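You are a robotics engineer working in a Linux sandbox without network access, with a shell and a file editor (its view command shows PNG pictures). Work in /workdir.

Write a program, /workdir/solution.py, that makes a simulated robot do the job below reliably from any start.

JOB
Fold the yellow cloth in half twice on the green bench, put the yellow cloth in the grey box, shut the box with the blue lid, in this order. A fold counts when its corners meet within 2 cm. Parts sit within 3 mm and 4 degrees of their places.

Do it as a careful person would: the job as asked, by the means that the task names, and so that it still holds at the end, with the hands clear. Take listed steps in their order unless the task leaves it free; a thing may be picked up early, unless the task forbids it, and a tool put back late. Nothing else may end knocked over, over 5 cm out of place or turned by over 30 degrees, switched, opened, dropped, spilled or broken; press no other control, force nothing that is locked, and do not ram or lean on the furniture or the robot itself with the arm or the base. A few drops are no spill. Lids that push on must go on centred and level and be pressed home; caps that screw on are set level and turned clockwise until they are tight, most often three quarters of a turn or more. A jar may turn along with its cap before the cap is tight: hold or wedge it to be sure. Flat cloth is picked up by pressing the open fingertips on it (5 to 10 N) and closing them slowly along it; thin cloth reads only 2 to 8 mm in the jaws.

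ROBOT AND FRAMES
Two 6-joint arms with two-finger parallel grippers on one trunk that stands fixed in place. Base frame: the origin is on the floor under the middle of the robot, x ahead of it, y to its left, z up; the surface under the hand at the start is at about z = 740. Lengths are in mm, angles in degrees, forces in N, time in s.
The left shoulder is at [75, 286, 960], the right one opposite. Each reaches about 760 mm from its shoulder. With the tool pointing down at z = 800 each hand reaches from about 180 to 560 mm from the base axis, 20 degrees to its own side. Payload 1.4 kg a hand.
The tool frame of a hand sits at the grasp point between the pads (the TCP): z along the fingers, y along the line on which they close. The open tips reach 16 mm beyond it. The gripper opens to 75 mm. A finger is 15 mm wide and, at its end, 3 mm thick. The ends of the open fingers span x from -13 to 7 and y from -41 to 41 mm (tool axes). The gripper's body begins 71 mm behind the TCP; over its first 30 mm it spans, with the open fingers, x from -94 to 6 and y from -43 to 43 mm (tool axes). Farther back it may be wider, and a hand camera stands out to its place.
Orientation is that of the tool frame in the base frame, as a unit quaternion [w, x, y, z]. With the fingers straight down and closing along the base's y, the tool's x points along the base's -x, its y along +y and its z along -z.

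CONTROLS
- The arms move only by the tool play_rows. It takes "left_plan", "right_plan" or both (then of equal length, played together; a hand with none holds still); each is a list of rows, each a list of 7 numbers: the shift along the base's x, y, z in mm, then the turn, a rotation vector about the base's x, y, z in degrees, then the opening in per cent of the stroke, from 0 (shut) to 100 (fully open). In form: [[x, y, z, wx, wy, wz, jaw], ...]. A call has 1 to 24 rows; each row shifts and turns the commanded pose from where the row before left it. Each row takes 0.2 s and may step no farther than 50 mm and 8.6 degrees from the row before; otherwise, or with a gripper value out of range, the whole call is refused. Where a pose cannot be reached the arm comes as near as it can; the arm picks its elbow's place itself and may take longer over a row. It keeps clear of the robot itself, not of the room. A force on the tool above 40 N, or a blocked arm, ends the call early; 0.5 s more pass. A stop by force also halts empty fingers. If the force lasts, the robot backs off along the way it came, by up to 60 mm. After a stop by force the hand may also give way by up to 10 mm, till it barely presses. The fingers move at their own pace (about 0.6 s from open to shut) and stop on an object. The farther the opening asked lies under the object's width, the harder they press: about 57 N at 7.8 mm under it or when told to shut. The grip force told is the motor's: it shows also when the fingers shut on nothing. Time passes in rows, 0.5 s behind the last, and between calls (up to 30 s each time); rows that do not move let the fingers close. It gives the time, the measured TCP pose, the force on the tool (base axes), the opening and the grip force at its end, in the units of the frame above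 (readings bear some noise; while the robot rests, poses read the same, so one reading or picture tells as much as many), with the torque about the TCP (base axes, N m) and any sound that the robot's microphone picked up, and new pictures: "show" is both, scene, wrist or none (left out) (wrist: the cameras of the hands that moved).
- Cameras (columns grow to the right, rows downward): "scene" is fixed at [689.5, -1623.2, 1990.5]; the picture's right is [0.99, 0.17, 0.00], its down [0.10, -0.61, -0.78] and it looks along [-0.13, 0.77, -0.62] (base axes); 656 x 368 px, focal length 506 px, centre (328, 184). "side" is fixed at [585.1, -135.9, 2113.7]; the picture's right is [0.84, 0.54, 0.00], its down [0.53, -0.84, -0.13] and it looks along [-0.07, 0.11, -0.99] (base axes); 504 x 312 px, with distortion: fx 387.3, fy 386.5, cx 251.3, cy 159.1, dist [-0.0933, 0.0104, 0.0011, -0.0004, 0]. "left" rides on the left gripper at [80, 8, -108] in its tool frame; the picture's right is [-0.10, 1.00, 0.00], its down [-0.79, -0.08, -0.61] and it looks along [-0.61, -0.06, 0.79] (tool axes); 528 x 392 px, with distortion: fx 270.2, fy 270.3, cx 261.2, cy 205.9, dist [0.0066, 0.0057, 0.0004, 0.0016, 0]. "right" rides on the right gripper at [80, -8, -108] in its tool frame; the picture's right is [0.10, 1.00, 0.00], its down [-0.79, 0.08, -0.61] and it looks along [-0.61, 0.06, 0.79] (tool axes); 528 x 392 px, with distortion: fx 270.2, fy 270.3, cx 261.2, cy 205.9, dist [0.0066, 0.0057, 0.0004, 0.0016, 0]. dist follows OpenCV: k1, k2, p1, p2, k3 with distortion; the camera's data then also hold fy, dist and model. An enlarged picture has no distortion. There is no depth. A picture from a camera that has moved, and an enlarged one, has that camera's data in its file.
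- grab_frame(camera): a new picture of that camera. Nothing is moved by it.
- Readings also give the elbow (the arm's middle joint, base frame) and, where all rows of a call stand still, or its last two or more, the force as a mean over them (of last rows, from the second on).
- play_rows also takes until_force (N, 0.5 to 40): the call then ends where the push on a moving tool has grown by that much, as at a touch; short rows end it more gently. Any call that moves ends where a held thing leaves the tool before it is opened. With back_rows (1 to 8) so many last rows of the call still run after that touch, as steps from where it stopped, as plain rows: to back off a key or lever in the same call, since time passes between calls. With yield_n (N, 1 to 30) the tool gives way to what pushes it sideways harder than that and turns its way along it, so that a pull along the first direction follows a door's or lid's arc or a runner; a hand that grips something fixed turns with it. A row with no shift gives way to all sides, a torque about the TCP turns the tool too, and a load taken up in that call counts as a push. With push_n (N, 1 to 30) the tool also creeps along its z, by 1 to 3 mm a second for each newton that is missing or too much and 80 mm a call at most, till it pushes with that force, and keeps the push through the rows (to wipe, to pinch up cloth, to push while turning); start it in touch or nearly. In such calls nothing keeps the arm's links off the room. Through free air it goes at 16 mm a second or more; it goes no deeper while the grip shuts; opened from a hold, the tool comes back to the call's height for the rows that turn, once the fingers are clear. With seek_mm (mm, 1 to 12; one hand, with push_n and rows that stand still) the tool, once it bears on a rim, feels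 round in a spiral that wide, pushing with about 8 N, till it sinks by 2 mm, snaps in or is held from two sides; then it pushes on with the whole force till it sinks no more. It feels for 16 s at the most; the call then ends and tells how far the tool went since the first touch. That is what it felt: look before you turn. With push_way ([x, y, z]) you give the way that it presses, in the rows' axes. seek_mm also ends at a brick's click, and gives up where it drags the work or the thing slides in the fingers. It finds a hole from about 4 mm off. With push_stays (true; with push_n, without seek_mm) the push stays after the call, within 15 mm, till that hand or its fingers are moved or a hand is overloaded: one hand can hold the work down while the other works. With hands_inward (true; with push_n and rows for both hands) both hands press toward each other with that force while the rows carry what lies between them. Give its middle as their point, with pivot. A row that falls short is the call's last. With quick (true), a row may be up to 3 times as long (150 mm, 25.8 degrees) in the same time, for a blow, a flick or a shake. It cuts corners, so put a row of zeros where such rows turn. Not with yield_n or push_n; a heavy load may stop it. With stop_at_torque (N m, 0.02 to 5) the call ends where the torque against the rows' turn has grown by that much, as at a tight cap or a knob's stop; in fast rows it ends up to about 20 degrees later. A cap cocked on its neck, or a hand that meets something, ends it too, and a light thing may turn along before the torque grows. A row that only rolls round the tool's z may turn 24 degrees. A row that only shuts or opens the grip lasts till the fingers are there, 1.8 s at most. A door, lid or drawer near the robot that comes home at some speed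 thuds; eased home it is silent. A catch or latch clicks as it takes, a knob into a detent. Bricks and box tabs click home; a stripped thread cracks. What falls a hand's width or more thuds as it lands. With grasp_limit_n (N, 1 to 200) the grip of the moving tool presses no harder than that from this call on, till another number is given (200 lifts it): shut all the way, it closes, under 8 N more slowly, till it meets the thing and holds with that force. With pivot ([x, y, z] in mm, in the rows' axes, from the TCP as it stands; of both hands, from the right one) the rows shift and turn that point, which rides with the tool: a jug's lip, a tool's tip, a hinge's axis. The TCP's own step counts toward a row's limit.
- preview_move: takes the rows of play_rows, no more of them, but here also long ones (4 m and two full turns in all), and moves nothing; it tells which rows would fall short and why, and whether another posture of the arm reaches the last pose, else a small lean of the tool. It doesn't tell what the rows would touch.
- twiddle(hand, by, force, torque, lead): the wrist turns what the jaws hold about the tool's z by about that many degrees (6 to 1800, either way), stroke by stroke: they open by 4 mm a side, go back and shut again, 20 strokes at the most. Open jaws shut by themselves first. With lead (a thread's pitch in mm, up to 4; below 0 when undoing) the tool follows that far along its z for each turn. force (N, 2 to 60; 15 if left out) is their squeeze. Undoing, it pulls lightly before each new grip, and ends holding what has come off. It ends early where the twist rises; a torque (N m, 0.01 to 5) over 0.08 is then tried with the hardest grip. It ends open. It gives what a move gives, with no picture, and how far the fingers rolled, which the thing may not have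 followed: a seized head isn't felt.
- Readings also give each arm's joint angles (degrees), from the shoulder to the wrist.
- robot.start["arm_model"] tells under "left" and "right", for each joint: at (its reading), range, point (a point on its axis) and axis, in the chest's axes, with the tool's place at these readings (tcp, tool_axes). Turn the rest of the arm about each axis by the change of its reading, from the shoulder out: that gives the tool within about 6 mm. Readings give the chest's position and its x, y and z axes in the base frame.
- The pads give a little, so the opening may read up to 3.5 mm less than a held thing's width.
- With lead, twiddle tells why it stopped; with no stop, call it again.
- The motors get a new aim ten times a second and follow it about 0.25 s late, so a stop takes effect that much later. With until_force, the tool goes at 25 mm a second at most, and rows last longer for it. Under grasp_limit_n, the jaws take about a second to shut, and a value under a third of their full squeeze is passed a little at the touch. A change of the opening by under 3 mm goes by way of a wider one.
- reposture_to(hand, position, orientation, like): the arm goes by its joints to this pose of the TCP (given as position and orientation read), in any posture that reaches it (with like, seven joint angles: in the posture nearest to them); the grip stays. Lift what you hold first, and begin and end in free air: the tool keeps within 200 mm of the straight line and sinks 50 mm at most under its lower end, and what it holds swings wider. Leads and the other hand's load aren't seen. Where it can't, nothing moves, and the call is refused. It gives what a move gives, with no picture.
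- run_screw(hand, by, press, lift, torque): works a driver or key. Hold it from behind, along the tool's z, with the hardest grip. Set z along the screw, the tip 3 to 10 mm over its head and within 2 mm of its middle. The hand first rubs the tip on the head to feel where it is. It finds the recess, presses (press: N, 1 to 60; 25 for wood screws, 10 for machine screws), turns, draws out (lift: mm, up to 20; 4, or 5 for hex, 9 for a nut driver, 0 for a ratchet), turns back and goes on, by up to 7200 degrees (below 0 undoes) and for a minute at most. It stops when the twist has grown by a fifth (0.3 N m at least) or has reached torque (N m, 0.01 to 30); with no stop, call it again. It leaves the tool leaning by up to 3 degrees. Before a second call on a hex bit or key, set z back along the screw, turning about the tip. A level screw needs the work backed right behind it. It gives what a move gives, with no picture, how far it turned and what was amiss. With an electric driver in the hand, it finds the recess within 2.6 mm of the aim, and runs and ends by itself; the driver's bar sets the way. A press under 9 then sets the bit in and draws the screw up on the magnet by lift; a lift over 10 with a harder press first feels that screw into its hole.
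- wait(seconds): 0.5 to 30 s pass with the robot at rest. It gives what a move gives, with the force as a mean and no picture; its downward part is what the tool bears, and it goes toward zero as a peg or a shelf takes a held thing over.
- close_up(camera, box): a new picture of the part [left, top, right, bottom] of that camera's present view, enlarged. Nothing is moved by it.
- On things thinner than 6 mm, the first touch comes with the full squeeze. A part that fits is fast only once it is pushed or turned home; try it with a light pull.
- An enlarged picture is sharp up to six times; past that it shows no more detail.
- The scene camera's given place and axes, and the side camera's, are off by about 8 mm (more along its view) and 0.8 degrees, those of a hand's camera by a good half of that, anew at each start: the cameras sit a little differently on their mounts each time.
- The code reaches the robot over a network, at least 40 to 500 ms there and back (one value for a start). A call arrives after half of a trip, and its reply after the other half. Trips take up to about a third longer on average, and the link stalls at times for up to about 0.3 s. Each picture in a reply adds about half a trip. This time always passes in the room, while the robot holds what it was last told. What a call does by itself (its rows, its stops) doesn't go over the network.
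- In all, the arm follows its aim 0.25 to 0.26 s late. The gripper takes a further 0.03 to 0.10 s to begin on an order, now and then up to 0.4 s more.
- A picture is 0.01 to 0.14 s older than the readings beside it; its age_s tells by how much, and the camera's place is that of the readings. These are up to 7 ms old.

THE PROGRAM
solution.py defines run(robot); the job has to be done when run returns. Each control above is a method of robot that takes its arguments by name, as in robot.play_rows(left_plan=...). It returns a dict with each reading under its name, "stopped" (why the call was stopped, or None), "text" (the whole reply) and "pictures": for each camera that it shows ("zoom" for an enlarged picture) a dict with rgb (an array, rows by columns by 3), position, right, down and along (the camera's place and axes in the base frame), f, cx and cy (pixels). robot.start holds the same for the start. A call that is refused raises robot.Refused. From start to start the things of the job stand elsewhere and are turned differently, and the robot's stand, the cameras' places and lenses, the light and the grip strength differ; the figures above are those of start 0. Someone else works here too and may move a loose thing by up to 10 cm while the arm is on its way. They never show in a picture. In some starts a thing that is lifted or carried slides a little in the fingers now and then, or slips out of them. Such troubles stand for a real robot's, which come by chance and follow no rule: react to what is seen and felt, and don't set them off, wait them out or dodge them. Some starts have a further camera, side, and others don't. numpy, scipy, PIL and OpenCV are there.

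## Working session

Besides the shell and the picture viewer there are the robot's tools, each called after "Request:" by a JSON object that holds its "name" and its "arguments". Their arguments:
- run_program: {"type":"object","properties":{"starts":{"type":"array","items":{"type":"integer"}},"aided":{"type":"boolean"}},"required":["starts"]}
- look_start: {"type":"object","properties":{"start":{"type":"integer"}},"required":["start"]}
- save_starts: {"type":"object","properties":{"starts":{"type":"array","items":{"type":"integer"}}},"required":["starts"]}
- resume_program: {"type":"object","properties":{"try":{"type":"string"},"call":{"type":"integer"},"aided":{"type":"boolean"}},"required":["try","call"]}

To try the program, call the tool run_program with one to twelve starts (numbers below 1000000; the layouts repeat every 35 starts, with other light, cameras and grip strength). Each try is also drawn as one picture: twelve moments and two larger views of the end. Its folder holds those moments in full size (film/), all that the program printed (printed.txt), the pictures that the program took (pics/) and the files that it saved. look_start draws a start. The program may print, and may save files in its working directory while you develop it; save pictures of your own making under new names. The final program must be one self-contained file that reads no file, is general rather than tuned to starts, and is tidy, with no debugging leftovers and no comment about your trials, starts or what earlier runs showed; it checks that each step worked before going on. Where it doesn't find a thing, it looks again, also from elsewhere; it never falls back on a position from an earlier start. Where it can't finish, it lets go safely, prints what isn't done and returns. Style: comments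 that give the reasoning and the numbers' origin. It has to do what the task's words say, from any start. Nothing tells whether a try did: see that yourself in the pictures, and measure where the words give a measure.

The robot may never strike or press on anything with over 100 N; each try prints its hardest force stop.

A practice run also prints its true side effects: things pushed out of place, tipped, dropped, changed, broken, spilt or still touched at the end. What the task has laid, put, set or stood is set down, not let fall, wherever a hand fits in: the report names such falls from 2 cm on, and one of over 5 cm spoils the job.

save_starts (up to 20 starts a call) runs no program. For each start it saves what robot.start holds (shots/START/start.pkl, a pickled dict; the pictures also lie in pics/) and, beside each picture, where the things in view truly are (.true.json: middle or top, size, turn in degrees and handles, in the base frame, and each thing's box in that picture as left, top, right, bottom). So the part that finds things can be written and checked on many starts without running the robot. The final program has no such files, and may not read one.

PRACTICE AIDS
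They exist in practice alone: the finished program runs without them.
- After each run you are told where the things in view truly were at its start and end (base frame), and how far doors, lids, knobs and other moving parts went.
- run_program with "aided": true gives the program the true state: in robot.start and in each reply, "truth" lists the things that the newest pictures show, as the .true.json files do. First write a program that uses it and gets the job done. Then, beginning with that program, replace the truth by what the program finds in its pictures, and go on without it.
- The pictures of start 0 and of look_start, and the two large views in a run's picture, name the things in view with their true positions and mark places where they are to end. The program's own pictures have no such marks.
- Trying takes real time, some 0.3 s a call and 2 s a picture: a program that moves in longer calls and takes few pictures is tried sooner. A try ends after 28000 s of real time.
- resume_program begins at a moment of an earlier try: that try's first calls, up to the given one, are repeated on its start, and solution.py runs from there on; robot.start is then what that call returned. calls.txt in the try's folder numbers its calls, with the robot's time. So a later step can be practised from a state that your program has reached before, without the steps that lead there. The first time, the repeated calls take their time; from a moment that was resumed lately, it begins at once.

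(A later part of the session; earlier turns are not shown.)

```bash
cd /workdir && cat src/dbg.py; cat dev/x.sh dev/e.py dev/l.sh; cat dev/ev.py | head -80; cat dev/lastpics.py
```

```text
import pickle, builtins, time
np.set_printoptions(precision=1,suppress=True,linewidth=220,legacy='1.25')
_LOG=open('log.txt','w'); _N=[0]; _T={}
def note(*a): builtins.print(*[round(float(x),2) if isinstance(x,(float,np.floating)) else x for x in a],file=_LOG,flush=True)
def keep(rgb,tag):
    _N[0]+=1; cv2.imwrite(f'z{_N[0]:02d}_{tag}.png',rgb[...,::-1])
def show(rig,tag,arms=None,goal=None):
    for a in arms or rig.arms:
        g=''
        if goal: G=goal[a]; g=('err',a.tip()-G[0],turn_vector(a.pose()[1]@G[1].T))
        note(tag,a.name[0],rig.reply['time_s'],a.tip(),*g,'F',a.force,'w',a.width)
def truth(rig,tag):
    r=rig.robot.grab_frame(camera='right')
    for t in r.get('truth',[]):
        if t['name'] in('blue lid','grey box'): note('  truth',tag,t['name'],t['centre'],t['yaw'],t['tilt'],t['foot_top_z'])
def draw(rig,views,sheet,tag,marks=(),size=220):
    c=sheet.middle; g=np.stack(np.meshgrid(np.arange(size,-size,-1.),np.arange(size,-size,-1.),2.0,indexing='ij'),-1)[:,:,0]+c
    for v in views:
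        px=v.pixels(g).reshape(2*size,2*size,2).astype(np.float32)
        im=cv2.remap(v.rgb,px[...,0],px[...,1],cv2.INTER_CUBIC)
        P=lambda p:(int(size-(p[1]-c[1])),int(size-(p[0]-c[0])))
        for k in range(4):
            for t in np.linspace(0,1,21): cv2.circle(im,P(sheet.on_edge(k,t)),1,(255,0,0),-1)
        for m in marks: cv2.circle(im,P(m),3,(0,0,255),-1)
        keep(im,tag+'_'+(v.arm.name[0] if v.arm else 'f'))
class Counter:
    def __init__(s,robot): s._r=robot; s.n=0; s.t=0
    def __getattr__(s,k):
        v=getattr(s._r,k)
        if callable(v) and k!='Refused':
            def f(**kw):
                s.n+=1; r=v(**kw); s.t=r.get('time_s',s.t)
                for t in r.get('truth',[]):
                    if 'centre' in t:
                        o=_T.get(t['name'])
                        if o is None or np.linalg.norm(np.array(o)-t['centre'])>(1.5 if t['name']=='grey box' else 8):
                            note('  [moved]',s.n,s.t,t['name'],t['centre'],t.get('yaw','')); _T[t['name']]=t['centre']
                snd=[l for l in r.get('text','').split('\n') if 'sound' in l or 'heard' in l]
                if snd: note('  [sound]',s.n,s.t,snd)
                return r
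            return f
        return v
def begin(rig):
    rig.start0=rig.robot.start; rig.robot=Counter(rig.robot); note('cameras',rig.fixed)
LAYOUTS={0: [379.0, -26.0, 392.0, 344.0], 1: [479.0, -72.0, 436.0, 246.0], 2: [447.0, -26.0, 412.0, 326.0], 3: [392.0, 21.0, 432.0, 356.0], 4: [375.0, 2.0, 519.0, 420.0], 5: [485.0, -31.0, 489.0, 315.0], 6: [558.0, -131.0, 626.0, 242.0], 7: [515.0, -38.0, 479.0, 251.0], 8: [514.0, -42.0, 570.0, 317.0], 9: [396.0, -46.0, 459.0, 301.0], 10: [380.0, -56.0, 454.0, 301.0], 11: [448.0, -67.0, 377.0, 327.0], 12: [458.0, -19.0, 472.0, 371.0], 13: [426.0, -17.0, 504.0, 355.0], 14: [416.0, -40.0, 440.0, 389.0], 15: [434.0, -15.0, 448.0, 346.0], 16: [424.0, -136.0, 404.0, 256.0], 17: [499.0, -89.0, 532.0, 323.0], 18: [547.0, -85.0, 544.0, 221.0], 19: [464.0, -10.0, 498.0, 382.0], 20: [449.0, 33.0, 538.0, 372.0], 21: [493.0, -42.0, 443.0, 329.0], 22: [412.0, -37.0, 371.0, 266.0], 23: [369.0, -37.0, 507.0, 324.0], 24: [454.0, -19.0, 629.0, 313.0], 25: [417.0, -14.0, 407.0, 409.0], 26: [469.0, -140.0, 509.0, 220.0], 27: [583.0, 47.0, 559.0, 362.0], 28: [524.0, 39.0, 567.0, 370.0], 29: [447.0, -70.0, 516.0, 322.0], 30: [489.0, -28.0, 411.0, 296.0], 31: [427.0, -10.0, 512.0, 299.0], 32: [478.0, -69.0, 513.0, 307.0], 33: [400.0, 29.0, 527.0, 418.0], 34: [455.0, -25.0, 583.0, 277.0]}
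_E=[]
def which(robot):
    if 'truth' not in robot.start: return -1
    t={k['name']:k for k in robot.start['truth']}; c=[*t['yellow cloth']['centre'][:2],*t['blue lid']['centre'][:2]]
    return min(LAYOUTS,key=lambda n:np.abs(np.array(LAYOUTS[n])-c).sum())
def rect(rig,arm,C,u,w,half,step,z=3,sharp=True):
    """rectified close-up round C; picture up = u, picture left = w"""
    v=View(rig.start0['pictures'][arm.name],arm); px=v.pixels([C+a*half*u+b*half*w for a in(-1,1) for b in(-1,1)])
    box=np.r_[np.maximum(px.min(0)-2,0),np.minimum(px.max(0)+2,[528,392])].astype(int).tolist(); n=int(2*half/step)
    if box[2]-box[0]<12 or box[3]-box[1]<12: return np.zeros((n,n,3),np.uint8)
    z_=View(rig.robot.close_up(camera=arm.name,box=box)['pictures']['zoom'],arm)
    ax=half-step*np.arange(n); g=C+ax[:,None,None]*u+ax[None,:,None]*w+z*UP
    px=z_.pixels(g).reshape(n,n,2).astype(np.float32); im=cv2.remap(z_.rgb,px[...,0],px[...,1],cv2.INTER_CUBIC)
    im=np.clip(im.astype(np.float32)*2.4-1.4*cv2.GaussianBlur(im,(0,0),5),0,255).astype(np.uint8)
    for a in np.arange(5,2*half,10):
        for b in np.arange(5,2*half,10): i,j=int(a/step),int(b/step); im[i:i+2,j:j+2]=(255,0,0)
    return im
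def ev_add(im):
    _E.append(cv2.resize(im,(int(300*im.shape[1]/im.shape[0]),300),interpolation=cv2.INTER_AREA)); cv2.imwrite('ev.png',np.hstack(_E)[...,::-1])
def cz(rig,arm,C,mm):
    v=View(rig.start0['pictures'][arm.name],arm); c=v.pixels(C)[0]; r=mm*v.focal/np.linalg.norm(C-v.place)
    box=[int(max(0,c[0]-r)),int(max(0,c[1]-r)),int(min(528,c[0]+r)),int(min(392,c[1]+r))]
    if box[2]-box[0]<12 or box[3]-box[1]<12: return ev_add(np.zeros((300,300,3),np.uint8))
    pic=rig.robot.close_up(camera=arm.name,box=box)['pictures']['zoom']; im=pic['rgb']; w=View(pic,arm)
    im=np.clip(im.astype(np.float32)*2.4-1.4*cv2.GaussianBlur(im,(0,0),5),0,255).astype(np.uint8)
    L=int(20*w.focal/np.linalg.norm(C-w.place)); im[-14:-10,10:10+L]=(255,0,0); ev_add(im)
def overhead(rig,M,tag):
    p=rig.start0['pictures']['side']; c=View(p).pixels(M)[0]; r=135*p['f']/np.linalg.norm(M-p['position'])
    v=View(rig.robot.close_up(camera='side',box=[int(c[0]-r),int(c[1]-r),int(c[0]+r),int(c[1]+r)])['pictures']['zoom'])
    ax=110-.5*np.arange(440); g=M+ax[:,None,None]*AHEAD+ax[None,:,None]*heading(90)+8*UP
    px=v.pixels(g).reshape(440,440,2).astype(np.float32); cv2.imwrite(f'o_{tag}.png',cv2.remap(v.rgb,px[...,0],px[...,1],cv2.INTER_CUBIC)[...,::-1])
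def low_view(rig,a,C,direction,dist=170,high=85,mm=42):
    best=None
    for dd in (0,8,16,24,32):
      d=direction+dd*(1 if direction<-90 else 0)*a.side
      for yaw in d+np.array([0,15,-15,25,-25,32,-32]):
        for tilt in (30,20,38,10,0):
            rot=hand_axes(yaw,tilt); cam=C*[1,1,0]+UP*(rig.bench+high)-dist*heading(d); tip=cam+rot@(TIP-a.mount[0])
            if tip[2]<rig.bench+32: cam=cam+UP*(rig.bench+32-tip[2]); tip=cam+rot@(TIP-a.mount[0])
            l=(C-cam)@(rot@a.mount[1]); u,v=l[:2]/l[2]
            if l[2]>0 and abs(u)<.72 and -.55<v<.1 and a.reaches(tip,rot,4):
                c=dd*2+cam[2]-rig.bench-high
                if best is None or c<best[0]: best=c,tip,rot
    if best is None: return ev_add(np.zeros((300,450,3),np.uint8))
    g={a:best[1:]}; rig.travel(raised(g,50),75); rig.move([g],90)
    v=View(rig.start0['pictures'][a.name],a); c=v.pixels(C+10*UP)[0]; r=mm*v.focal/((C-v.place)@v.axes[:,2])*1.2
    box=[int(max(0,c[0]-r)),int(max(0,c[1]-r)),int(min(528,c[0]+r)),int(min(392,c[1]+r))]
    w=View(rig.robot.close_up(camera=a.name,box=box)['pictures']['zoom'],a)
    s=unit(C+10*UP-w.place); R=unit(np.cross(s,UP)); U=np.cross(R,s); st=.18
    g_=C+10*UP+(mm-st*np.arange(int(2*mm/st)))[None,:,None]*-R+(27-st*np.arange(300))[:,None,None]*U
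    px=w.pixels(g_).reshape(*g_.shape[:2],2).astype(np.float32); im=cv2.remap(w.rgb,px[...,0],px[...,1],cv2.INTER_CUBIC)
    im=np.clip(im.astype(np.float32)*2.6-1.6*cv2.GaussianBlur(im,(0,0),6),0,255).astype(np.uint8)
    for k in range(0,im.shape[1]-2,1):
        if int(k*st/10)!=int((k+1)*st/10): im[-12:,k:k+2]=(255,0,0); im[:6,k:k+2]=(255,0,0)
    cv2.putText(im,f'{bearing(s):.0f} {np.degrees(np.arcsin(-s[2])):.0f}',(im.shape[1]-90,24),0,.6,(255,255,255),1)
    ev_add(im); rig.move([raised(g,60)],90)
def over_tile(rig,M,u,w,half=32,step=.4):
    p=rig.start0['pictures']['side']; c=View(p).pixels(M)[0]; r=80*p['f']/np.linalg.norm(M-p['position'])
    v=View(rig.robot.close_up(camera='side',box=[int(c[0]-r),int(c[1]-r),int(c[0]+r),int(c[1]+r)])['pictures']['zoom'])
    G=lambda M,h,st:(M+(h-st*np.arange(int(2*h/st)))[:,None,None]*u+(h-st*np.arange(int(2*h/st)))[None,:,None]*w+3*UP)
    g=G(M,55,1.); y=v.at(v.yellow,v.pixels(g)).reshape(g.shape[:2]); pts=g[y]
    if len(pts): M=M+(np.percentile((pts-M)@u,99)-14)*u+(np.percentile((pts-M)@w,99)-14)*w
    g=G(M,half,step); px=v.pixels(g).reshape(*g.shape[:2],2).astype(np.float32); im=cv2.remap(v.rgb,px[...,0],px[...,1],cv2.INTER_CUBIC)
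    return np.clip(im*3.5-2.5*cv2.GaussianBlur(im,(0,0),4),0,255).astype(np.uint8)
def tz(rig, arm, C=None, mm=42):
    C = arm.tip() * [1, 1, 0] + (rig.bench + 8) * UP if C is None else C
    v=View(rig.start0['pictures'][arm.name],arm); c=v.pixels(C)[0]; r=mm*v.focal/((C-v.place)@v.axes[:,2])
    pic=rig.robot.close_up(camera=arm.name,box=[int(max(0,c[0]-r)),int(max(0,c[1]-r*.75)),int(min(528,c[0]+r)),int(min(392,c[1]+r*.75))])['pictures']['zoom']; im=pic['rgb']
    im=np.clip(im.astype(np.float32)*2.6-1.6*cv2.GaussianBlur(im,(0,0),5),0,255).astype(np.uint8); ev_add(im[::-1,::-1])
def ez(rig,arm,w=95):
    v=View(rig.start0['pictures'][arm.name],arm); c=v.pixels(arm.tip())[0]
    pic=rig.robot.close_up(camera=arm.name,box=[int(c[0]-w),int(max(0,c[1]-w*1.3)),int(c[0]+w),int(min(392,c[1]+w*0.7))])['pictures']['zoom']
    ev_add(pic['rgb'])
DIAG=0; DRAW=0; FAKE=0; TOP_FORCE=3
def setup(rig):
    robot=rig.robot; begin(rig); V=VAR.get(which(robot),{}); globals().update({**VAR.get('all',{}),**V}); note('VAR',V)
def stop_note(self,commands):
    note("STOPPED", self.reply["time_s"], [k.replace("out of reach, approached as far as the arm can","short")[:105] for k in self.reply["text"].split("\n") if not re.match("(left|right|chest|time)[_ ][a-z_ ]*:|stops so|.*joints allow", k)], [a.width for a in commands])
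class Done(BaseException): pass
def stage(rig,n,x): pass
def sharp(im,s=3): return np.clip(im*3.-2.*cv2.GaussianBlur(im,(0,0),s),0,255).astype(np.uint8)
def dotted(im,n=50):
    for k in range(n//2,im.shape[0],n):
        for j in range(n//2,im.shape[1],n): im[k:k+3,j:j+3]=(255,0,0)
    return im
def whole(rig,M):
    overhead(rig,M,'e'); ev_add(sharp(cv2.imread('o_e.png')[...,::-1]))
def homes(rig): rig.swing({b:rig.home(b) for b in rig.arms})
def top_view(rig,C,yaw=30):
    a=rig.right
    rig.travel({a:viewpoint(a,C,220,yaw,-18,18)},75); rig.hold([a],[75])
    ev_add(rect(rig,a,C,AHEAD,heading(90),37.5,.25,5))
def tips_image(flat,c):
    f=flat.astype(np.float32); g=f[...,0]+f[...,1]; m=cv2.erode((f[...,0]-f[...,2]>max(15,.3*np.percentile(f[...,0]-f[...,2],90))).astype(np.float32),np.ones((5,5)))
    a,b=(cv2.GaussianBlur(g*m,(0,0),s)/(cv2.GaussianBlur(m,(0,0),s)+1e-6) for s in (1.5,10))
    im=np.dstack([np.clip(170+(a/(b+1e-6)-1)*1500,0,255)*m+60*(1-m)]*3).astype(np.uint8)
    for i,t in enumerate([] if c is None else c): cv2.circle(im,(int((t[0]+50)*4),int((t[1]+50)*4)),8,(255,0,0) if i==0 else (0,255,0),2)
    im=np.ascontiguousarray(im.transpose(1,0,2)[::-1,::-1]); im[10:13,10:90]=255
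    if c is not None: cv2.putText(im,f'{spread(c):.0f}',(10,385),0,1.2,(255,255,0),2)
    return im
def spread(c): return max([np.linalg.norm(a-b) for a in c for b in c],default=0)
def tips_picture(flat,c):
    keep(flat,'tips'); ev_add(tips_image(flat,c))
    if c is not None: note('tips',f'all {spread(c):.0f} low {spread(c[1:]):.0f}',np.round(c).astype(int).tolist())
def box_tips(rig):
    a=rig.right; box,view=locate(rig,BOX,a); B=box[0]-41*UP; R=turn(UP*wrap(bearing(box[1][:,0]),90))
    rows,columns=np.nonzero(ndimage.binary_opening(view.yellow,iterations=1))
    seen=(view.on_level(np.c_[columns,rows],B[2]+4)-B)@R
    reach=seen@heading(45); top=seen[reach>np.percentile(reach,99.9)].mean(0); C=B+R@(top*[1,1,0]-[5,5,-3])
    whole_=rect(rig,a,B,R[:,0],R[:,1],105,.5)
    loose_corners(rig,a,C,R[:,0],-8); ev_add(whole_)
# usage: x.sh exp.py 'VAR dict'
cd /workdir; echo "VAR=$2" > dev/_p.py; cat src/a_base.py src/b_job.py src/c_cloth.py src/d_lid.py src/dbg.py dev/_p.py $1 dev/wrap.py > solution.py; python3 -m py_compile solution.py; python3 -m pyflakes solution.py 2>/dev/null | grep -v "multiple\|unused\|redefinition"; date
def let_go(rig): raise Done
def stage(rig,n,s):
    if n==4: box_tips(rig); raise Done
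cd /workdir; date; n=$(ls runs | tail -1 | cut -c1-3)
for d in $(ls -dv runs/${n}_*); do echo "${d##*start}: $(grep -E "$1" $d/log.txt | grep -v 'moved. [123] ' | sed -E 's/\.0\b//g; s/array//g; s/stopped in row//; s/the commanded pose is now the measured one//' | cut -c1-${W:-150} | tr '\n' '|')"; done
import sys,glob,cv2,numpy as np,os
runs=sorted(os.listdir('/workdir/runs')); n=sys.argv[1] if len(sys.argv)>1 and sys.argv[1]!='-' else runs[-1][:3]
ds=sorted(glob.glob(f'/workdir/runs/{n}_*'),key=lambda d:int(d.split('start')[-1]))
if len(sys.argv)>2: ds=ds[int(sys.argv[2]):int(sys.argv[3])]
ims=[]
for d in ds:
    if os.path.exists(d+'/ev.png'):
        im=cv2.imread(d+'/ev.png'); im=cv2.resize(im,None,fx=float(os.environ.get("S",.7)),fy=float(os.environ.get("S",.7)),interpolation=cv2.INTER_AREA); cv2.putText(im,d.split('start')[-1],(3,20),0,0.7,(255,255,255),2); ims.append(im[:,:int(os.environ.get("X",1900))])
W=max(i.shape[1] for i in ims); ims=[np.pad(i,((0,3),(0,W+4-i.shape[1]),(0,0))) for i in ims]
c=max(1,1750//W)
while len(ims)%c: ims.append(ims[0]*0)
cv2.imwrite('/workdir/dev/m.png',np.vstack([np.hstack(ims[k:k+c]) for k in range(0,len(ims),c)]))
import cv2,glob,sys,numpy as np
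n=sys.argv[1]; a,b=int(sys.argv[2]),int(sys.argv[3]); R=[]
for s in sys.argv[4:]:
    f=sorted(glob.glob(f'runs/{n}_start{s}/pics/*.png'))[a:b or None]; T=[]
    for p in f:
        im=cv2.resize(cv2.imread(p),(440,327)); cv2.putText(im,s+' '+p.split('/')[-1][:-4],(5,20),0,.6,(255,255,255),2); T.append(im)
    R.append(np.hstack(T))
cv2.imwrite('dev/m.png',np.vstack(R))
```

```bash
cd /workdir && sed -n 314,602p src/a_base.py
```

```text
        self.place, self.axes = camera_pose(picture) if arm is None else arm.camera(arm.angles)
        self.focal = picture["f"]
        # The given centre counts from the picture's corner, array indices from the first pixel's middle.
        self.matrix = np.array([[picture["f"], 0, picture["cx"] - 0.5],
                                [0, picture.get("fy", picture["f"]), picture["cy"] - 0.5], [0, 0, 1]])
        self.dist = np.array(picture.get("dist", np.zeros(5)), float)
        # The four colours lie far apart in hue, so the bands are wide enough for any cast or shadow.
        hsv = cv2.cvtColor(cv2.GaussianBlur(self.rgb, (0, 0), 0.7), cv2.COLOR_RGB2HSV).astype(int)
        hue, sat, val = 2 * hsv[..., 0], hsv[..., 1], hsv[..., 2]
        self.yellow = (hue > 32) & (hue < 70) & (sat > 145) & (val > 35)
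        self.green = (hue > 80) & (hue < 190) & (sat > 45) & (val > 18)
        self.blue = (hue > 205) & (hue < 250) & (sat > 80) & (val > 40)
        self.grey = (sat < 60) & (val > 55) & ~self.green

    def rays(self, pixels):
        """Sight lines in the camera's axes."""
        if len(pixels) == 0:
            return np.zeros((0, 3))
        flat = cv2.undistortPoints(np.array(pixels, float).reshape(-1, 1, 2), self.matrix, self.dist)
        return np.c_[flat.reshape(-1, 2), np.ones(len(pixels))]

    def on_level(self, pixels, z):
        """Where the sight lines meet the level plane at this height."""
        rays = self.rays(pixels) @ self.axes.T
        return self.place + rays * ((z - self.place[2]) / np.minimum(rays[:, 2:], -1e-3))

    def pixels(self, points):
        """Where points show; those behind or far beside the camera land well off the picture."""
        local = (np.asarray(points, float).reshape(-1, 3) - self.place) @ self.axes
        flat = local[:, :2] / np.maximum(local[:, 2:], 1e-6)
        ahead = (local[:, 2] > 1) & (np.abs(flat).max(axis=1) < 1.5)
        x, y = np.where(ahead[:, None], flat, 0.0).T
        k1, k2, p1, p2, k3 = self.dist
        r2 = x * x + y * y
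        radial = 1 + r2 * (k1 + r2 * (k2 + r2 * k3))
        bent = np.c_[x * radial + 2 * p1 * x * y + p2 * (r2 + 2 * x * x),
                     y * radial + p1 * (r2 + 2 * y * y) + 2 * p2 * x * y]
        return np.where(ahead[:, None], bent * np.diag(self.matrix)[:2] + self.matrix[:2, 2], -1e4)

    def at(self, image, pixels, order=0):
        pixels = np.asarray(pixels)
        return ndimage.map_coordinates(image, [pixels[..., 1], pixels[..., 0]], order=order)

    def border(self, mask, shade, every):
        """Points, to a fraction of a pixel, where a mask meets the green bench.

        Only edges with bench beyond them count, so whatever hides a part of the thing adds none.
        The edge lies where a sharp step has the same area as the blurred profile of `shade`."""
        labels, _ = ndimage.label(mask)
        mask = mask & (np.bincount(labels.ravel())[labels] > 300)
        contours = cv2.findContours(mask.astype(np.uint8), cv2.RETR_EXTERNAL, cv2.CHAIN_APPROX_NONE)[0]
        if not contours:
            return np.zeros((0, 2))
        pixels = np.vstack([c[::every, 0] for c in contours])
        pixels = pixels[((pixels > 6) & (pixels < np.array(mask.shape[::-1]) - 7)).all(axis=1)]
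        slope = np.dstack(np.gradient(cv2.GaussianBlur(mask.astype(np.float32), (0, 0), 2))[::-1])
        out = -slope[pixels[:, 1], pixels[:, 0]]
        out /= np.linalg.norm(out, axis=1, keepdims=True) + 1e-9
        bare = self.at(self.green, pixels + 5 * out) & self.at(self.green, pixels + 3 * out)
        pixels, out = pixels[bare], out[bare]
        steps = np.arange(-4, 4.01, 0.25)
        profile = self.at(shade, pixels[:, None] + steps[:, None] * out[:, None], 1)
        high, low = profile[:, :4].mean(axis=1), profile[:, -4:].mean(axis=1)
        share = np.clip((profile - low[:, None]) / (high - low + 1e-6)[:, None], 0, 1)
        return pixels + out * (0.25 * share.sum(axis=1) - 4.125)[:, None]

    def yellowness(self):
        return self.rgb.astype(np.float32) @ np.float32([1.0, 0.3, -0.8])

    def cloth_border(self, every):
        return self.border(self.yellow, self.yellowness(), every)

    def slab_border(self, slab):
        lack_of_green = self.rgb.astype(np.float32) @ np.float32([0.5, -1.0, 0.5])
        return self.border(getattr(self, slab.colour), lack_of_green, 3)


def finger_apexes(view):
    """Pixels of the two open fingers' ends, each only where cloth lies behind it.

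    They tie the camera to the fingertips, which is what counts when a pinch is aimed."""
    arm, found = view.arm, {}
    shade = view.yellowness()
    for sign in (1, -1):
        local = (APEX * [1, sign, 1] - arm.mount[0]) @ arm.mount[1]
        u, v = np.round(view.matrix @ local / local[2])[:2].astype(int)
        left, top = u - 40, v - 35  # 35 pixels are 19 mm there, over four times the mount's error.
        patch, cloth = shade[top:v + 35, left:u + 40], view.yellow[top:v + 35, left:u + 40]
        if cloth.mean() < 0.3:
            continue
        bright, dark = np.median(patch[cloth]), np.percentile(patch, 2)
        fine = cv2.resize(patch, None, fx=4, fy=4, interpolation=cv2.INTER_LINEAR)
        labels, _ = ndimage.label(fine < (bright + dark) / 2)
        lowest = labels[-1][labels[-1] > 0]  # The finger is the dark shape that comes in from below.
        if len(lowest) == 0:
            continue
        rows, columns = np.nonzero(labels == np.bincount(lowest).argmax())
        end = rows < rows.min() + 8
        apex = np.array([left + (columns[end].mean() + 0.5) / 4 - 0.5, top + rows.min() / 4 - 0.5])
        around = np.linspace(np.pi, 2 * np.pi, 9)
        backed = view.at(view.yellow, apex + 6 * np.c_[np.cos(around), np.sin(around)]).all()
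        if backed and rows.min() > 8 and np.ptp(columns[end]) < 40:
            found[sign] = apex
    return found


class Sheet:
    """The outline of the cloth as it lies: four corners, anticlockwise, and four wavy edges."""

    def __init__(self, corners, bows):
        self.corners, self.bows = corners, bows
        self.middle = corners.mean(axis=0)
        self.edges = np.roll(corners, -1, axis=0) - corners
        self.lengths = np.linalg.norm(self.edges, axis=1)
        self.normals = np.cross(self.edges, UP) / self.lengths[:, None]

    def facing(self, way):
        """The edge that faces most nearly this way."""
        return int(np.argmax(self.normals @ way))

    def on_edge(self, k, share=0.5):
        bow = self.bows[k] @ np.sin(np.pi * share * (1 + np.arange(EDGE_TERMS)))
        return self.corners[k] + share * self.edges[k] + bow * self.normals[k]

    def ahead(self):
        """The cloth's axis that points away from the robot, from all four edges."""
        far = self.facing(AHEAD)
        return unit(sum(turn(90 * k * UP) @ self.normals[far - k] for k in range(4)))

    def warp(self):
        """Which way the edges are bowed on the whole, and how far; even terms average to nothing."""
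        bulges = self.bows[:, ::2] @ (2 / np.pi / np.arange(1, EDGE_TERMS + 1, 2))
        return bulges @ self.normals / 2


def outline_miss(points, corners, bows):
    """How far points lie outside an outline, and the normal of the edge that is nearest to each."""
    nearest, miss, normals = np.full(len(points), 1e9), np.zeros(len(points)), np.zeros((len(points), 2))
    for k in range(4):
        edge = corners[(k + 1) % 4] - corners[k]
        length = np.linalg.norm(edge)
        normal = np.array([edge[1], -edge[0]]) / length
        along = (points - corners[k]) @ edge / length ** 2
        within = np.clip(along, 0, 1)
        off = (points - corners[k]) @ normal - np.sin(np.pi * np.outer(within, 1 + np.arange(EDGE_TERMS))) @ bows[k]
        distance = np.hypot(off, (along - within) * length)
        closer = distance < nearest
        nearest[closer], miss[closer], normals[closer] = distance[closer], np.copysign(distance, off)[closer], normal
    return miss, normals


def find_cloth(views, bench):
    """Rough corners, anticlockwise, from a vote of all views on the map of the bench; or None."""
    votes = np.zeros(GRID[..., 0].size, int)
    for view in views:
        pixels = view.pixels(GRID + UP * bench)
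        votes += view.at(view.yellow, pixels).astype(int) - view.at(view.green, pixels)
    labels, count = ndimage.label(ndimage.binary_opening(votes.reshape(GRID.shape[:2]) > 0, iterations=2))
    if count == 0:
        return None
    cells = GRID[labels == 1 + np.bincount(labels.ravel())[1:].argmax()][:, :2]
    corners = cv2.boxPoints(cv2.minAreaRect(cells.astype(np.float32))).astype(float)
    corners = corners[np.argsort([bearing(c) for c in corners - corners.mean(axis=0)])]
    return np.c_[corners, np.full(4, bench)]


def trace_sheet(views, corners, thickness):
    """Fits the cloth's outline to its borders in the views, beginning with rough corners."""
    bench, straight = corners[0, 2], np.zeros((4, EDGE_TERMS))
    points, weights = [], []
    for view in views:
        seen = view.on_level(view.cloth_border(4), bench + 2)
        sight = seen - view.place
        normals = outline_miss(seen[:, :2], corners[:, :2], straight)[1]
        # An edge that faces away from the camera hides some bench behind it, so it seems farther out.
        slope = (sight[:, :2] * normals).sum(axis=1) / -sight[:, 2]
        hidden = thickness * np.maximum(slope, 0)
        points.append(seen[:, :2] - normals * hidden[:, None] / 2)
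        weights.append(1 / np.hypot(np.linalg.norm(sight, axis=1) / 250 * np.hypot(1, slope), hidden / 2))
    points, weights = np.vstack(points), np.concatenate(weights)
    near = np.abs(outline_miss(points, corners[:, :2], straight)[0]) < 45
    points, weights = points[near], weights[near]

    def miss(x):
        return outline_miss(points, x[:8].reshape(4, 2), x[8:].reshape(4, -1))[0] * weights

    x = fit([(miss, np.arange(8 + straight.size))], np.r_[corners[:, :2].ravel(), straight.ravel()],
            np.r_[np.full(8, 10.0), np.tile(4.0 / (1 + np.arange(EDGE_TERMS)), 4)], [20, 10, 6, 4, 3, 3])
    return Sheet(np.c_[x[:8].reshape(4, 2), np.full(4, bench)], x[8:].reshape(4, -1))


def calibrate(arms, views, corners):
    """Fits the flat cloth's outline, the bench's height and both arms' errors to all views at once.

    Sets the arms' errors; gives the outline, and whether the views agree with it."""
    blur = 0.7  # Pixels: the unit in which all misses in the pictures are counted.
    bench, shape = corners[0, 2], 9 + 4 * EDGE_TERMS
    mean = [np.r_[corners[:, :2].ravel(), bench, np.zeros(4 * EDGE_TERMS)]]
    sigma = [np.r_[np.full(8, 50.0), 3.0, np.tile(10.0 / (1 + np.arange(EDGE_TERMS)), 4)]]
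    own, edges = {}, []
    for arm in arms:
        own[arm] = sum(map(len, mean)) + np.arange(len(ERROR_MEAN))
        mean.append(ERROR_MEAN)
        sigma.append(ERROR_SIGMA)

    def edge_block(view, rays, moments):
        cameras = {}

        def miss(x):
            key = x[shape:].tobytes()
            if key not in cameras:
                cameras[key] = view.arm.camera(view.angles, x[shape:-6], moments, x[-6:])
            place, axes = cameras[key]
            ways = rays @ axes.T
            depth = (x[8] + 1.5 - place[2]) / np.minimum(ways[:, 2], -0.05)
            off, normals = outline_miss(place[:2] + ways[:, :2] * depth[:, None],
                                        x[:8].reshape(4, 2), x[9:shape].reshape(4, -1))
            slant = np.abs(ways[:, 2]) / np.hypot(ways[:, 2], (ways[:, :2] * normals).sum(axis=1))
            return off * slant * view.focal / depth / blur
        return miss

    def apex_block(view, sign, ray):
        def miss(x):
            offset, axes = view.arm.lens(x)
            local = (APEX * [1, sign, 1] - offset) @ axes
            return (local[:2] / local[2] - ray[:2]) * view.focal / blur
        return miss

    def square(x):
        """The cloth is square: sides alike within 4 mm, diagonals within 10."""
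        sides = np.linalg.norm(x.reshape(4, 2) - np.roll(x.reshape(4, 2), 1, axis=0), axis=1)
        skew = np.linalg.norm(x[:2] - x[4:6]) - np.linalg.norm(x[2:4] - x[6:])
        return np.r_[(sides - sides.mean()) / 4, skew / 10]

    def anchor_block(arm):
        """Pictures cannot tell a shift of everything; the readings fix it to some millimetres."""
        angles = np.mean([view.angles for view in views if view.arm is arm], axis=0)
        read, moments = arm.chain(angles)[0], arm.moments(angles)
        return lambda x: (arm.chain(angles + arm.slack(angles, x, moments))[0] + x[15:] - read) / 4

    blocks = [(square, np.arange(8))] + [(anchor_block(arm), own[arm]) for arm in arms]
    for view in views:
        play = sum(map(len, mean)) + np.arange(6)
        mean.append(np.zeros(6))
        sigma.append(PLAY)
        pixels = view.cloth_border(5)
        near = np.linalg.norm(view.on_level(pixels, bench) - corners.mean(axis=0), axis=1) < 300
        edges.append((edge_block(view, view.rays(pixels[near]), view.arm.moments(view.angles)),
                      np.r_[np.arange(shape), own[view.arm], play]))
        blocks += [(apex_block(view, sign, view.rays([pixel])[0]), own[view.arm])
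                   for sign, pixel in finger_apexes(view).items()]
    x = fit(edges + blocks, np.concatenate(mean), np.concatenate(sigma), [60, 40, 25, 15, 10, 6, 4, 3, 2, 2, 2, 2])
    for arm in arms:
        arm.errors = x[own[arm]]
    # Had the cloth been moved between two views, one would fit badly or need too much backlash.
    misses = [np.percentile(np.abs(f(x[i])), 75) * blur if len(f(x[i])) else 0.0 for f, i in edges]
    play = np.abs([x[i[-6:]] / PLAY for _, i in edges]).max()
    note("calibrate", x[8], np.round(misses, 2).tolist(), play, len(blocks) - 3)  #D
    sheet = Sheet(np.c_[x[:8].reshape(4, 2), np.full(4, x[8])], x[9:shape].reshape(4, -1))
    return sheet, max(misses) < 1.5 and play < 4


def spot_slab(views, slab, height, least=0.25):
    """Rough pose of the box or lid, or None: a square rimmed with its colour, with green all round.

    The score is the product of the shares of the right colour inside, on the rim and outside."""
    counts = np.zeros((3, GRID[..., 0].size))
    for view in views:
        pixels = view.pixels(GRID + UP * height)
        counts += [view.at(mask, pixels) for mask in (getattr(view, slab.colour), view.yellow, view.green)]
    seen = counts.sum(axis=0).reshape(GRID.shape[:2]) > 0
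    own, yellow, green = (counts / (counts.sum(axis=0) + 1e-6)).reshape(3, *GRID.shape[:2])
    zones = (own + yellow, -slab.half - 1, -2), (own, -18, -2), (green + 0.4 * ~seen, 2, 18)
    reach = np.arange(-38, 39) * CELL
    offsets = np.stack(np.meshgrid(reach, reach, 0.0, indexing="ij"), -1)[:, :, 0]
    best = 0.0, None
    for yaw in range(-42, 48, 6):
        out = np.abs(offsets @ turn(UP * yaw)).max(axis=-1) - slab.half
        score = 1.0
        for share, low, high in zones:
            zone = np.float32((out > low) & (out < high))
            score = score * cv2.filter2D(np.float32(share), -1, zone / zone.sum(), borderType=cv2.BORDER_CONSTANT)
        if score.max() > best[0]:
            best = score.max(), (GRID.reshape(-1, 3)[score.argmax()] + UP * height, turn(UP * yaw))
    note("spot", slab.name, best[0], best[1] and (best[1][0], bearing(best[1][1][:, 0])))  #D
    return best[1] if best[0] > least else None


def trace_slab(views, slab, guess, sigma):
```

```bash
cd /workdir && for s in 23 26 19 15; do echo "== $s"; grep -E "^tips|^top|^inspect|edge again|gather|settled|carry|moved|packet site" runs/112_start$s/log.txt | tail -32 | cut -c1-190; done
```

```text
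== 23
settled l 109.2 [381.2  51.  750.6] err [-0.1 -0.6  0.6] [-0.1 -0.1 -0.1] F [-0.2  1.1  0.4] w 57.6
settled r 109.2 [468.2 -28.3 749.3] err [-0.3  0.2 -0.8] [0.  0.1 0. ] F [ 2.8  1.7 -0.9] w 74.8
  [moved] 71 118.5 yellow cloth [440.0, 5.0, 744.0] 
  [moved] 73 126.0 yellow cloth [432.0, 8.0, 747.0] 
  [moved] 76 131.4 yellow cloth [429.0, 9.0, 814.0] 
carry l 131.4 [383.5  49.7 869.5] err [ 1.5 -2.5 -1.9] [-0.6 -0.2 -0.5] F [ 1.1  0.1 -1.5] w 3.4
carry r 131.4 [465.  -29.7 866. ] err [-2.9 -0.6 -5.4] [ 2.4 -2.6 -0.3] F [-0.8 -0.1 -0.3] w 3.8
  [moved] 77 135.1 yellow cloth [600.0, -31.0, 819.0] 
carry l 135.1 [594.   26.9 874.3] err [-1.7 -2.3  2.8] [-0.8  0.   0.4] F [-3.   1.1 -0.6] w 3.4
carry r 135.1 [594.8 -87.9 869.3] err [-0.9  1.3 -2.1] [-0.1  0.7  0.8] F [-1.8 -0.3  0.1] w 3.7
  [moved] 78 140.8 yellow cloth [466.0, -36.0, 748.0] 
  [moved] 79 142.1 yellow cloth [453.0, -35.0, 748.0] 
carry l 142.1 [397.6  24.6 755.4] err [ 1.3 -4.5 -0.6] [-1.2 -0.1 -0.6] F [ 1.  -0.2 -1.5] w 3.6
carry r 142.1 [398.1 -87.  755.7] err [ 1.8  2.2 -0.4] [0.3 0.6 0.8] F [0.8 0.1 0. ] w 3.7
inspect [[372.0, -104.0], [522.0, -119.0], [530.0, 38.0], [384.0, 40.0]] [150.7 157.4 145.8 144.5] [-1.7 -1.3  0. ]
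tips all 21 low 17 [[-4, -2], [15, -12], [9, 3], [9, 4]]
settled l 168.9 [486.1   2.6 757.2] err [0.6 0.9 0.2] [ 0.2 -0.1  0.2] F [-2.1  2.3  0.1] w 33.0
top left 33 16.45 2.2
  [moved] 101 181.6 yellow cloth [460.0, -29.0, 745.0] 
tips all 22 low 12 [[10, -6], [12, 5], [6, 16]]
inspect [[387.0, -103.0], [538.0, -109.0], [530.0, 50.0], [388.0, 41.0]] [151.5 159.  141.9 143.9] [-1.1  0.3  0. ]
settled r 205.3 [462.9 -93.1 775.3] err [0.9 0.6 1.2] [ 0.1 -0.3  0.2] F [ 0.3 -0.5 -0.4] w 74.9
edge again -0.27
settled r 209.8 [462.2 -85.7 756.3] err [ 0.3  0.3 -1.8] [ 0.   0.1 -0.1] F [ 0.7 -0.1 -0.4] w 49.9
gather 8.1 -2.21
  [moved] 125 220.2 yellow cloth [464.0, -41.0, 796.0] 
carry r 220.2 [463.1 -34.9 869.4] err [2.2 0.1 1.4] [ 0.6 -0.2 -0.1] F [-0.5  0.  -0.6] w 7.3
  [moved] 126 223.9 yellow cloth [410.0, -191.0, 791.0] 
carry r 223.9 [ 398.3 -226.5  863.1] err [ 0.7  0.7 -1. ] [-0.2  0.6  0.2] F [ 2.1  0.7 -0.6] w 7.3
  [moved] 128 230.1 yellow cloth [401.0, -330.0, 759.0] 
carry r 230.1 [ 398.6 -415.4  760.4] err [1.7 1.8 2.4] [ 0.2 -0.1 -0. ] F [-2.9  1.5  0.8] w 7.3
tips all 41 low 27 [[-33, -30], [-21, -22], [-6, -15], [3, -12], [3, -10]]
== 26
packet site [460.  -30.  740.3] [0. 0. 0.]
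settled l 108.8 [418.2 -38.5 767. ] err [ 0.9 -0.1  0.7] [-0.2 -0.1 -0. ] F [-0.4  0.9  0.1] w 74.6
settled r 108.8 [ 518.1 -160.7  764.7] err [-1.6 -0.2 -1.6] [-0.2  0.1 -0. ] F [-2.3 -1.6 -0.2] w 74.6
edge again left 2.28
edge again right 5.26
settled l 117.1 [428.6 -52.5 749.7] err [-0.4 -0.2 -0.6] [-0.3  0.1  0.1] F [0.4 2.  0.5] w 57.8
settled r 117.1 [ 505.9 -145.3  749.4] err [-0.8 -0.3 -0.9] [-0.1  0.1 -0. ] F [ 2.2  0.3 -0.1] w 74.6
  [moved] 73 130.4 yellow cloth [479.0, -111.0, 743.0] 
  [moved] 75 137.1 yellow cloth [474.0, -105.0, 749.0] 
  [moved] 79 144.2 yellow cloth [469.0, -103.0, 811.0] 
carry l 144.2 [424.2 -51.  864.6] err [-5.5  0.8 -7.4] [ 0.1  0.9 -1.1] F [ 3.  -2.4 -0.6] w 3.1
carry r 144.2 [ 501.6 -142.9  864.9] err [-4.5  2.6 -7.1] [ 1.8 -3.7 -6.3] F [ 3.8 -0.6 -0.2] w 3.5
  [moved] 80 147.7 yellow cloth [613.0, -38.0, 819.0] 
carry l 147.7 [610.9  29.1 870.1] err [-4.9 -1.4 -1.9] [0.6 0.5 0.7] F [-4.3  0.9 -0.2] w 3.0
carry r 147.7 [611.6 -88.3 870.5] err [-4.2  2.1 -1.5] [-0.1  0.4  0.6] F [-6.9 -2.8 -1.5] w 3.5
  [moved] 81 153.4 yellow cloth [478.0, -40.0, 747.0] 
  [moved] 82 154.7 yellow cloth [467.0, -40.0, 747.0] 
carry l 154.7 [415.3  27.1 754.3] err [-0.9 -3.4 -2. ] [-0.3 -0.1  0.3] F [ 1.3 -0.5 -0.8] w 3.0
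carry r 154.7 [414.6 -87.1 753.9] err [-1.6  3.4 -2.5] [0.1 0.1 0.4] F [ 1.5  0.1 -0.6] w 3.5
inspect [[394.0, -111.0], [542.0, -123.0], [549.0, 26.0], [396.0, 35.0]] [148.3 149.7 153.  145.9] [-2.2  3.2  0. ]
tips all 19 low 0 [[12, -1], [-1, 14]]
inspect [[395.0, -110.0], [540.0, -117.0], [547.0, 32.0], [393.0, 30.0]] [145.6 149.6 153.6 140.7] [-2.   2.2  0. ]
settled r 194.1 [ 467.4 -102.1  775. ] err [-0.6  0.2  0.7] [0.1 0.  0.2] F [-0.4  0.8  0. ] w 75.1
edge again -1.46
settled r 197.5 [467.4 -96.  757.4] err [-0.6 -0.3 -1. ] [0.  0.2 0. ] F [-1.6 -0.8 -0.4] w 50.0
gather 7.3 -2.14
  [moved] 112 212.7 yellow cloth [472.0, -41.0, 790.0] 
carry r 212.7 [466.7 -43.3 868.4] err [-2.2  1.4  0. ] [ 0.4  0.4 -0.1] F [-2.4 -1.8 -1.6] w 6.2
  [moved] 113 216.9 yellow cloth [492.0, -241.0, 789.0] 
carry r 216.9 [ 497.8 -274.   861.7] err [-2.4  1.9 -2.6] [ 0.2  0.8 -0.1] F [-3.1  0.1 -1. ] w 6.2
  [moved] 115 223.2 yellow cloth [490.0, -380.0, 760.0] 
carry r 223.2 [ 494.8 -463.3  758.5] err [-3.8  2.6  0.2] [ 0.4  0.5 -0.2] F [-2.9  1.3 -0.1] w 6.2
== 19
settled l 88.2 [399.6  23.2 764.8] err [ 1.2  0.1 -0.4] [-0.2 -0.1  0.1] F [ 0.6  0.8 -0.4] w 74.5
settled r 88.2 [522.5 -78.7 764.4] err [ 1.  -0.6 -0.8] [-0.   0.1  0. ] F [ 0.1  0.1 -1.4] w 75.2
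edge again left 0.74
edge again right 4.42
settled l 94.0 [411.4  12.9 748.5] err [ 0.   0.5 -0.7] [-0.1  0.1  0.2] F [-0.2 -0.4  0.6] w 57.6
settled r 94.0 [506.4 -65.4 751.4] err [-0.1  0.3  2.2] [0.2 0.  0.1] F [-0.3 -0.6 -0.1] w 75.2
  [moved] 73 103.7 yellow cloth [472.0, -35.0, 744.0] 
  [moved] 75 110.8 yellow cloth [465.0, -31.0, 747.0] 
  [moved] 78 115.2 yellow cloth [466.0, -28.0, 815.0] 
carry l 115.2 [413.   12.5 867.6] err [ 1.  -0.6 -3.5] [ 0.   0.  -0.7] F [-4.5  2.8 -0.1] w 3.0
carry r 115.2 [506.  -67.5 865.5] err [ 0.1 -1.2 -5.6] [  5.1  -7.5 -12.2] F [9.2 2.1 0.4] w 3.5
  [moved] 79 118.7 yellow cloth [618.0, -53.0, 817.0] 
carry l 118.7 [616.6   9.  871.9] err [ 0.6 -2.6  0.8] [-2.5 -4.2  0.1] F [ 6.8 -3.6  0.8] w 3.0
carry r 118.7 [ 615.8 -111.5  865.4] err [-0.1  0.  -5.7] [-0.2  0.6  0.8] F [ 8.3  2.8 -0.4] w 3.8
  [moved] 80 124.1 yellow cloth [481.0, -39.0, 748.0] 
  [moved] 81 125.1 yellow cloth [467.0, -40.0, 748.0] 
carry l 125.1 [419.   26.5 754.4] err [ 2.9 -5.  -0.8] [-0.7 -0.1 -0.8] F [ 2.1 -0.9 -0.6] w 3.0
carry r 125.1 [416.2 -90.4 752.6] err [ 0.2  1.2 -2.6] [0.1 0.4 0.9] F [ 1.  -0.4 -1.3] w 3.4
inspect [[389.0, -101.0], [532.0, -126.0], [552.0, 21.0], [403.0, 44.0]] [145.8 148.4 151.5 145.7] [-2.8 -1.5  0. ]
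tips all 12 low 8 [[-4, 4], [8, 4], [3, 11]]
inspect [[388.0, -99.0], [532.0, -129.0], [552.0, 23.0], [404.0, 43.0]] [146.5 154.  148.7 143. ] [-2.9 -0.6  0. ]
settled r 149.8 [ 459.5 -105.8  773.3] err [0.2 0.5 0.1] [ 0.2 -0.2 -0. ] F [-0.9 -0.3  0.7] w 75.0
edge again -0.05
settled r 152.0 [460.5 -98.1 756.4] err [ 0.1  0.4 -0.8] [-0.   0.   0.2] F [ 0.  -0.5  0.4] w 50.1
gather 5.3 -2.43
  [moved] 110 160.9 yellow cloth [466.0, -38.0, 823.0] 
carry r 160.9 [469.7 -48.6 869. ] err [ 1.8 -0.6  1.8] [ 0.7 -0.1  0.6] F [-2.  -2.1 -0.8] w 5.2
  [moved] 111 164.1 yellow cloth [496.0, -210.0, 814.0] 
carry r 164.1 [ 502.7 -223.4  859.6] err [-0.2  1.1 -3.6] [ 0.   0.4 -0.3] F [2.4 0.2 0.4] w 5.2
  [moved] 113 169.4 yellow cloth [499.0, -362.0, 753.0] 
carry r 169.4 [ 503.5 -411.4  758.4] err [0.8 3.1 1.2] [0.2 0.1 0.3] F [-2.1  1.5  0.3] w 5.2
tips all 19 low 10 [[2, -7], [13, 1], [10, 11]]
== 15
settled l 105.3 [380.6  41.5 749.5] err [ 0.8 -0.2 -0.3] [-0.2 -0.  -0. ] F [-0.7 -0.3  1.6] w 57.8
settled r 105.3 [467.  -38.3 750. ] err [-0.2  0.4  0.2] [ 0.1  0.1 -0. ] F [-1.6 -1.1  0.5] w 74.9
  [moved] 72 117.4 yellow cloth [436.0, -8.0, 743.0] 
  [moved] 74 126.1 yellow cloth [430.0, -3.0, 747.0] 
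  [moved] 77 131.2 yellow cloth [428.0, -1.0, 818.0] 
carry l 131.2 [383.6  41.4 872.7] err [ 3.2 -0.9  1. ] [-0.9 -0.7 -0.2] F [-1.8  1.  -0.8] w 3.3
carry r 131.2 [464.4 -38.6 868.9] err [-2.2  0.7 -2.8] [ 2.6 -3.2 -0.4] F [-0.3  0.5 -1.4] w 3.4
  [moved] 78 134.7 yellow cloth [596.0, 4.0, 823.0] 
carry l 134.7 [592.4  66.8 875.9] err [-1.5 -2.5  4.2] [-0.5  0.1  0.4] F [ 1.2 -0.8  0.9] w 3.3
carry r 134.7 [593.4 -48.1 873.3] err [-0.5  1.3  1.6] [0.  0.3 0.8] F [-1.6 -0.9 -0.9] w 3.4
  [moved] 79 140.3 yellow cloth [459.0, 5.0, 749.0] 
  [moved] 80 141.5 yellow cloth [446.0, 5.0, 749.0] 
carry l 141.5 [394.1  65.1 757.4] err [ 0.  -4.2  1.6] [-1.3  0.3 -0.6] F [ 1.2 -0.8 -0.3] w 3.3
carry r 141.5 [394.8 -45.9 755.7] err [ 0.8  3.6 -0.1] [0.2 0.4 0.6] F [ 1.2  1.6 -1.1] w 3.4
inspect [[382.0, -66.0], [521.0, -76.0], [522.0, 81.0], [372.0, 74.0]] [140.2 157.4 149.7 140.8] [-3.3 -0.4  0. ]
tips all 23 low 16 [[-8, 0], [13, -10], [8, 5]]
settled l 165.7 [474.8  42.9 757.4] err [-0.6 -0.8  0.6] [-0.2 -0.2 -0.1] F [-0.9 -0.5  0.7] w 32.8
top left 33 19.45 2.2
tips all 11 low 0 [[15, -3], [9, 6]]
inspect [[387.0, -67.0], [532.0, -76.0], [528.0, 79.0], [381.0, 78.0]] [145.6 154.6 147.  145.4] [-1.5  1.2  0. ]
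settled r 210.0 [455.2 -59.5 773.3] err [-1.8 -0.  -0.5] [-0.2  0.2 -0. ] F [0.5 0.5 0.3] w 74.8
edge again -0.06
settled r 212.9 [457.7 -51.5 756.9] err [ 0.7  0.1 -0.9] [-0.1  0.2  0.2] F [-1.8 -0.8  0.1] w 50.0
  [moved] 122 219.0 yellow cloth [446.0, 14.0, 747.0] 
gather 3.0 2.49
  [moved] 124 223.3 yellow cloth [451.0, 1.0, 822.0] 
carry r 223.3 [458.   -0.8 868.4] err [ 1.  -0.2  0.6] [0.2 0.2 0.3] F [-3.4 -3.3 -1.3] w 2.8
  [moved] 125 226.8 yellow cloth [442.0, -169.0, 815.0] 
carry r 226.8 [ 451.  -174.2  860.5] err [ 0.9  0.3 -3.3] [ 0.   0.4 -0.1] F [-1.2 -1.7 -0.9] w 2.8
  [moved] 127 232.7 yellow cloth [439.0, -314.0, 753.0] 
carry r 232.7 [ 452.1 -362.6  759.7] err [1.6 2.  1.9] [-0.   0.2 -0.3] F [ 0.3  1.7 -0.5] w 2.8
tips all 20 low 17 [[4, -12], [18, -8], [10, 7]]
```

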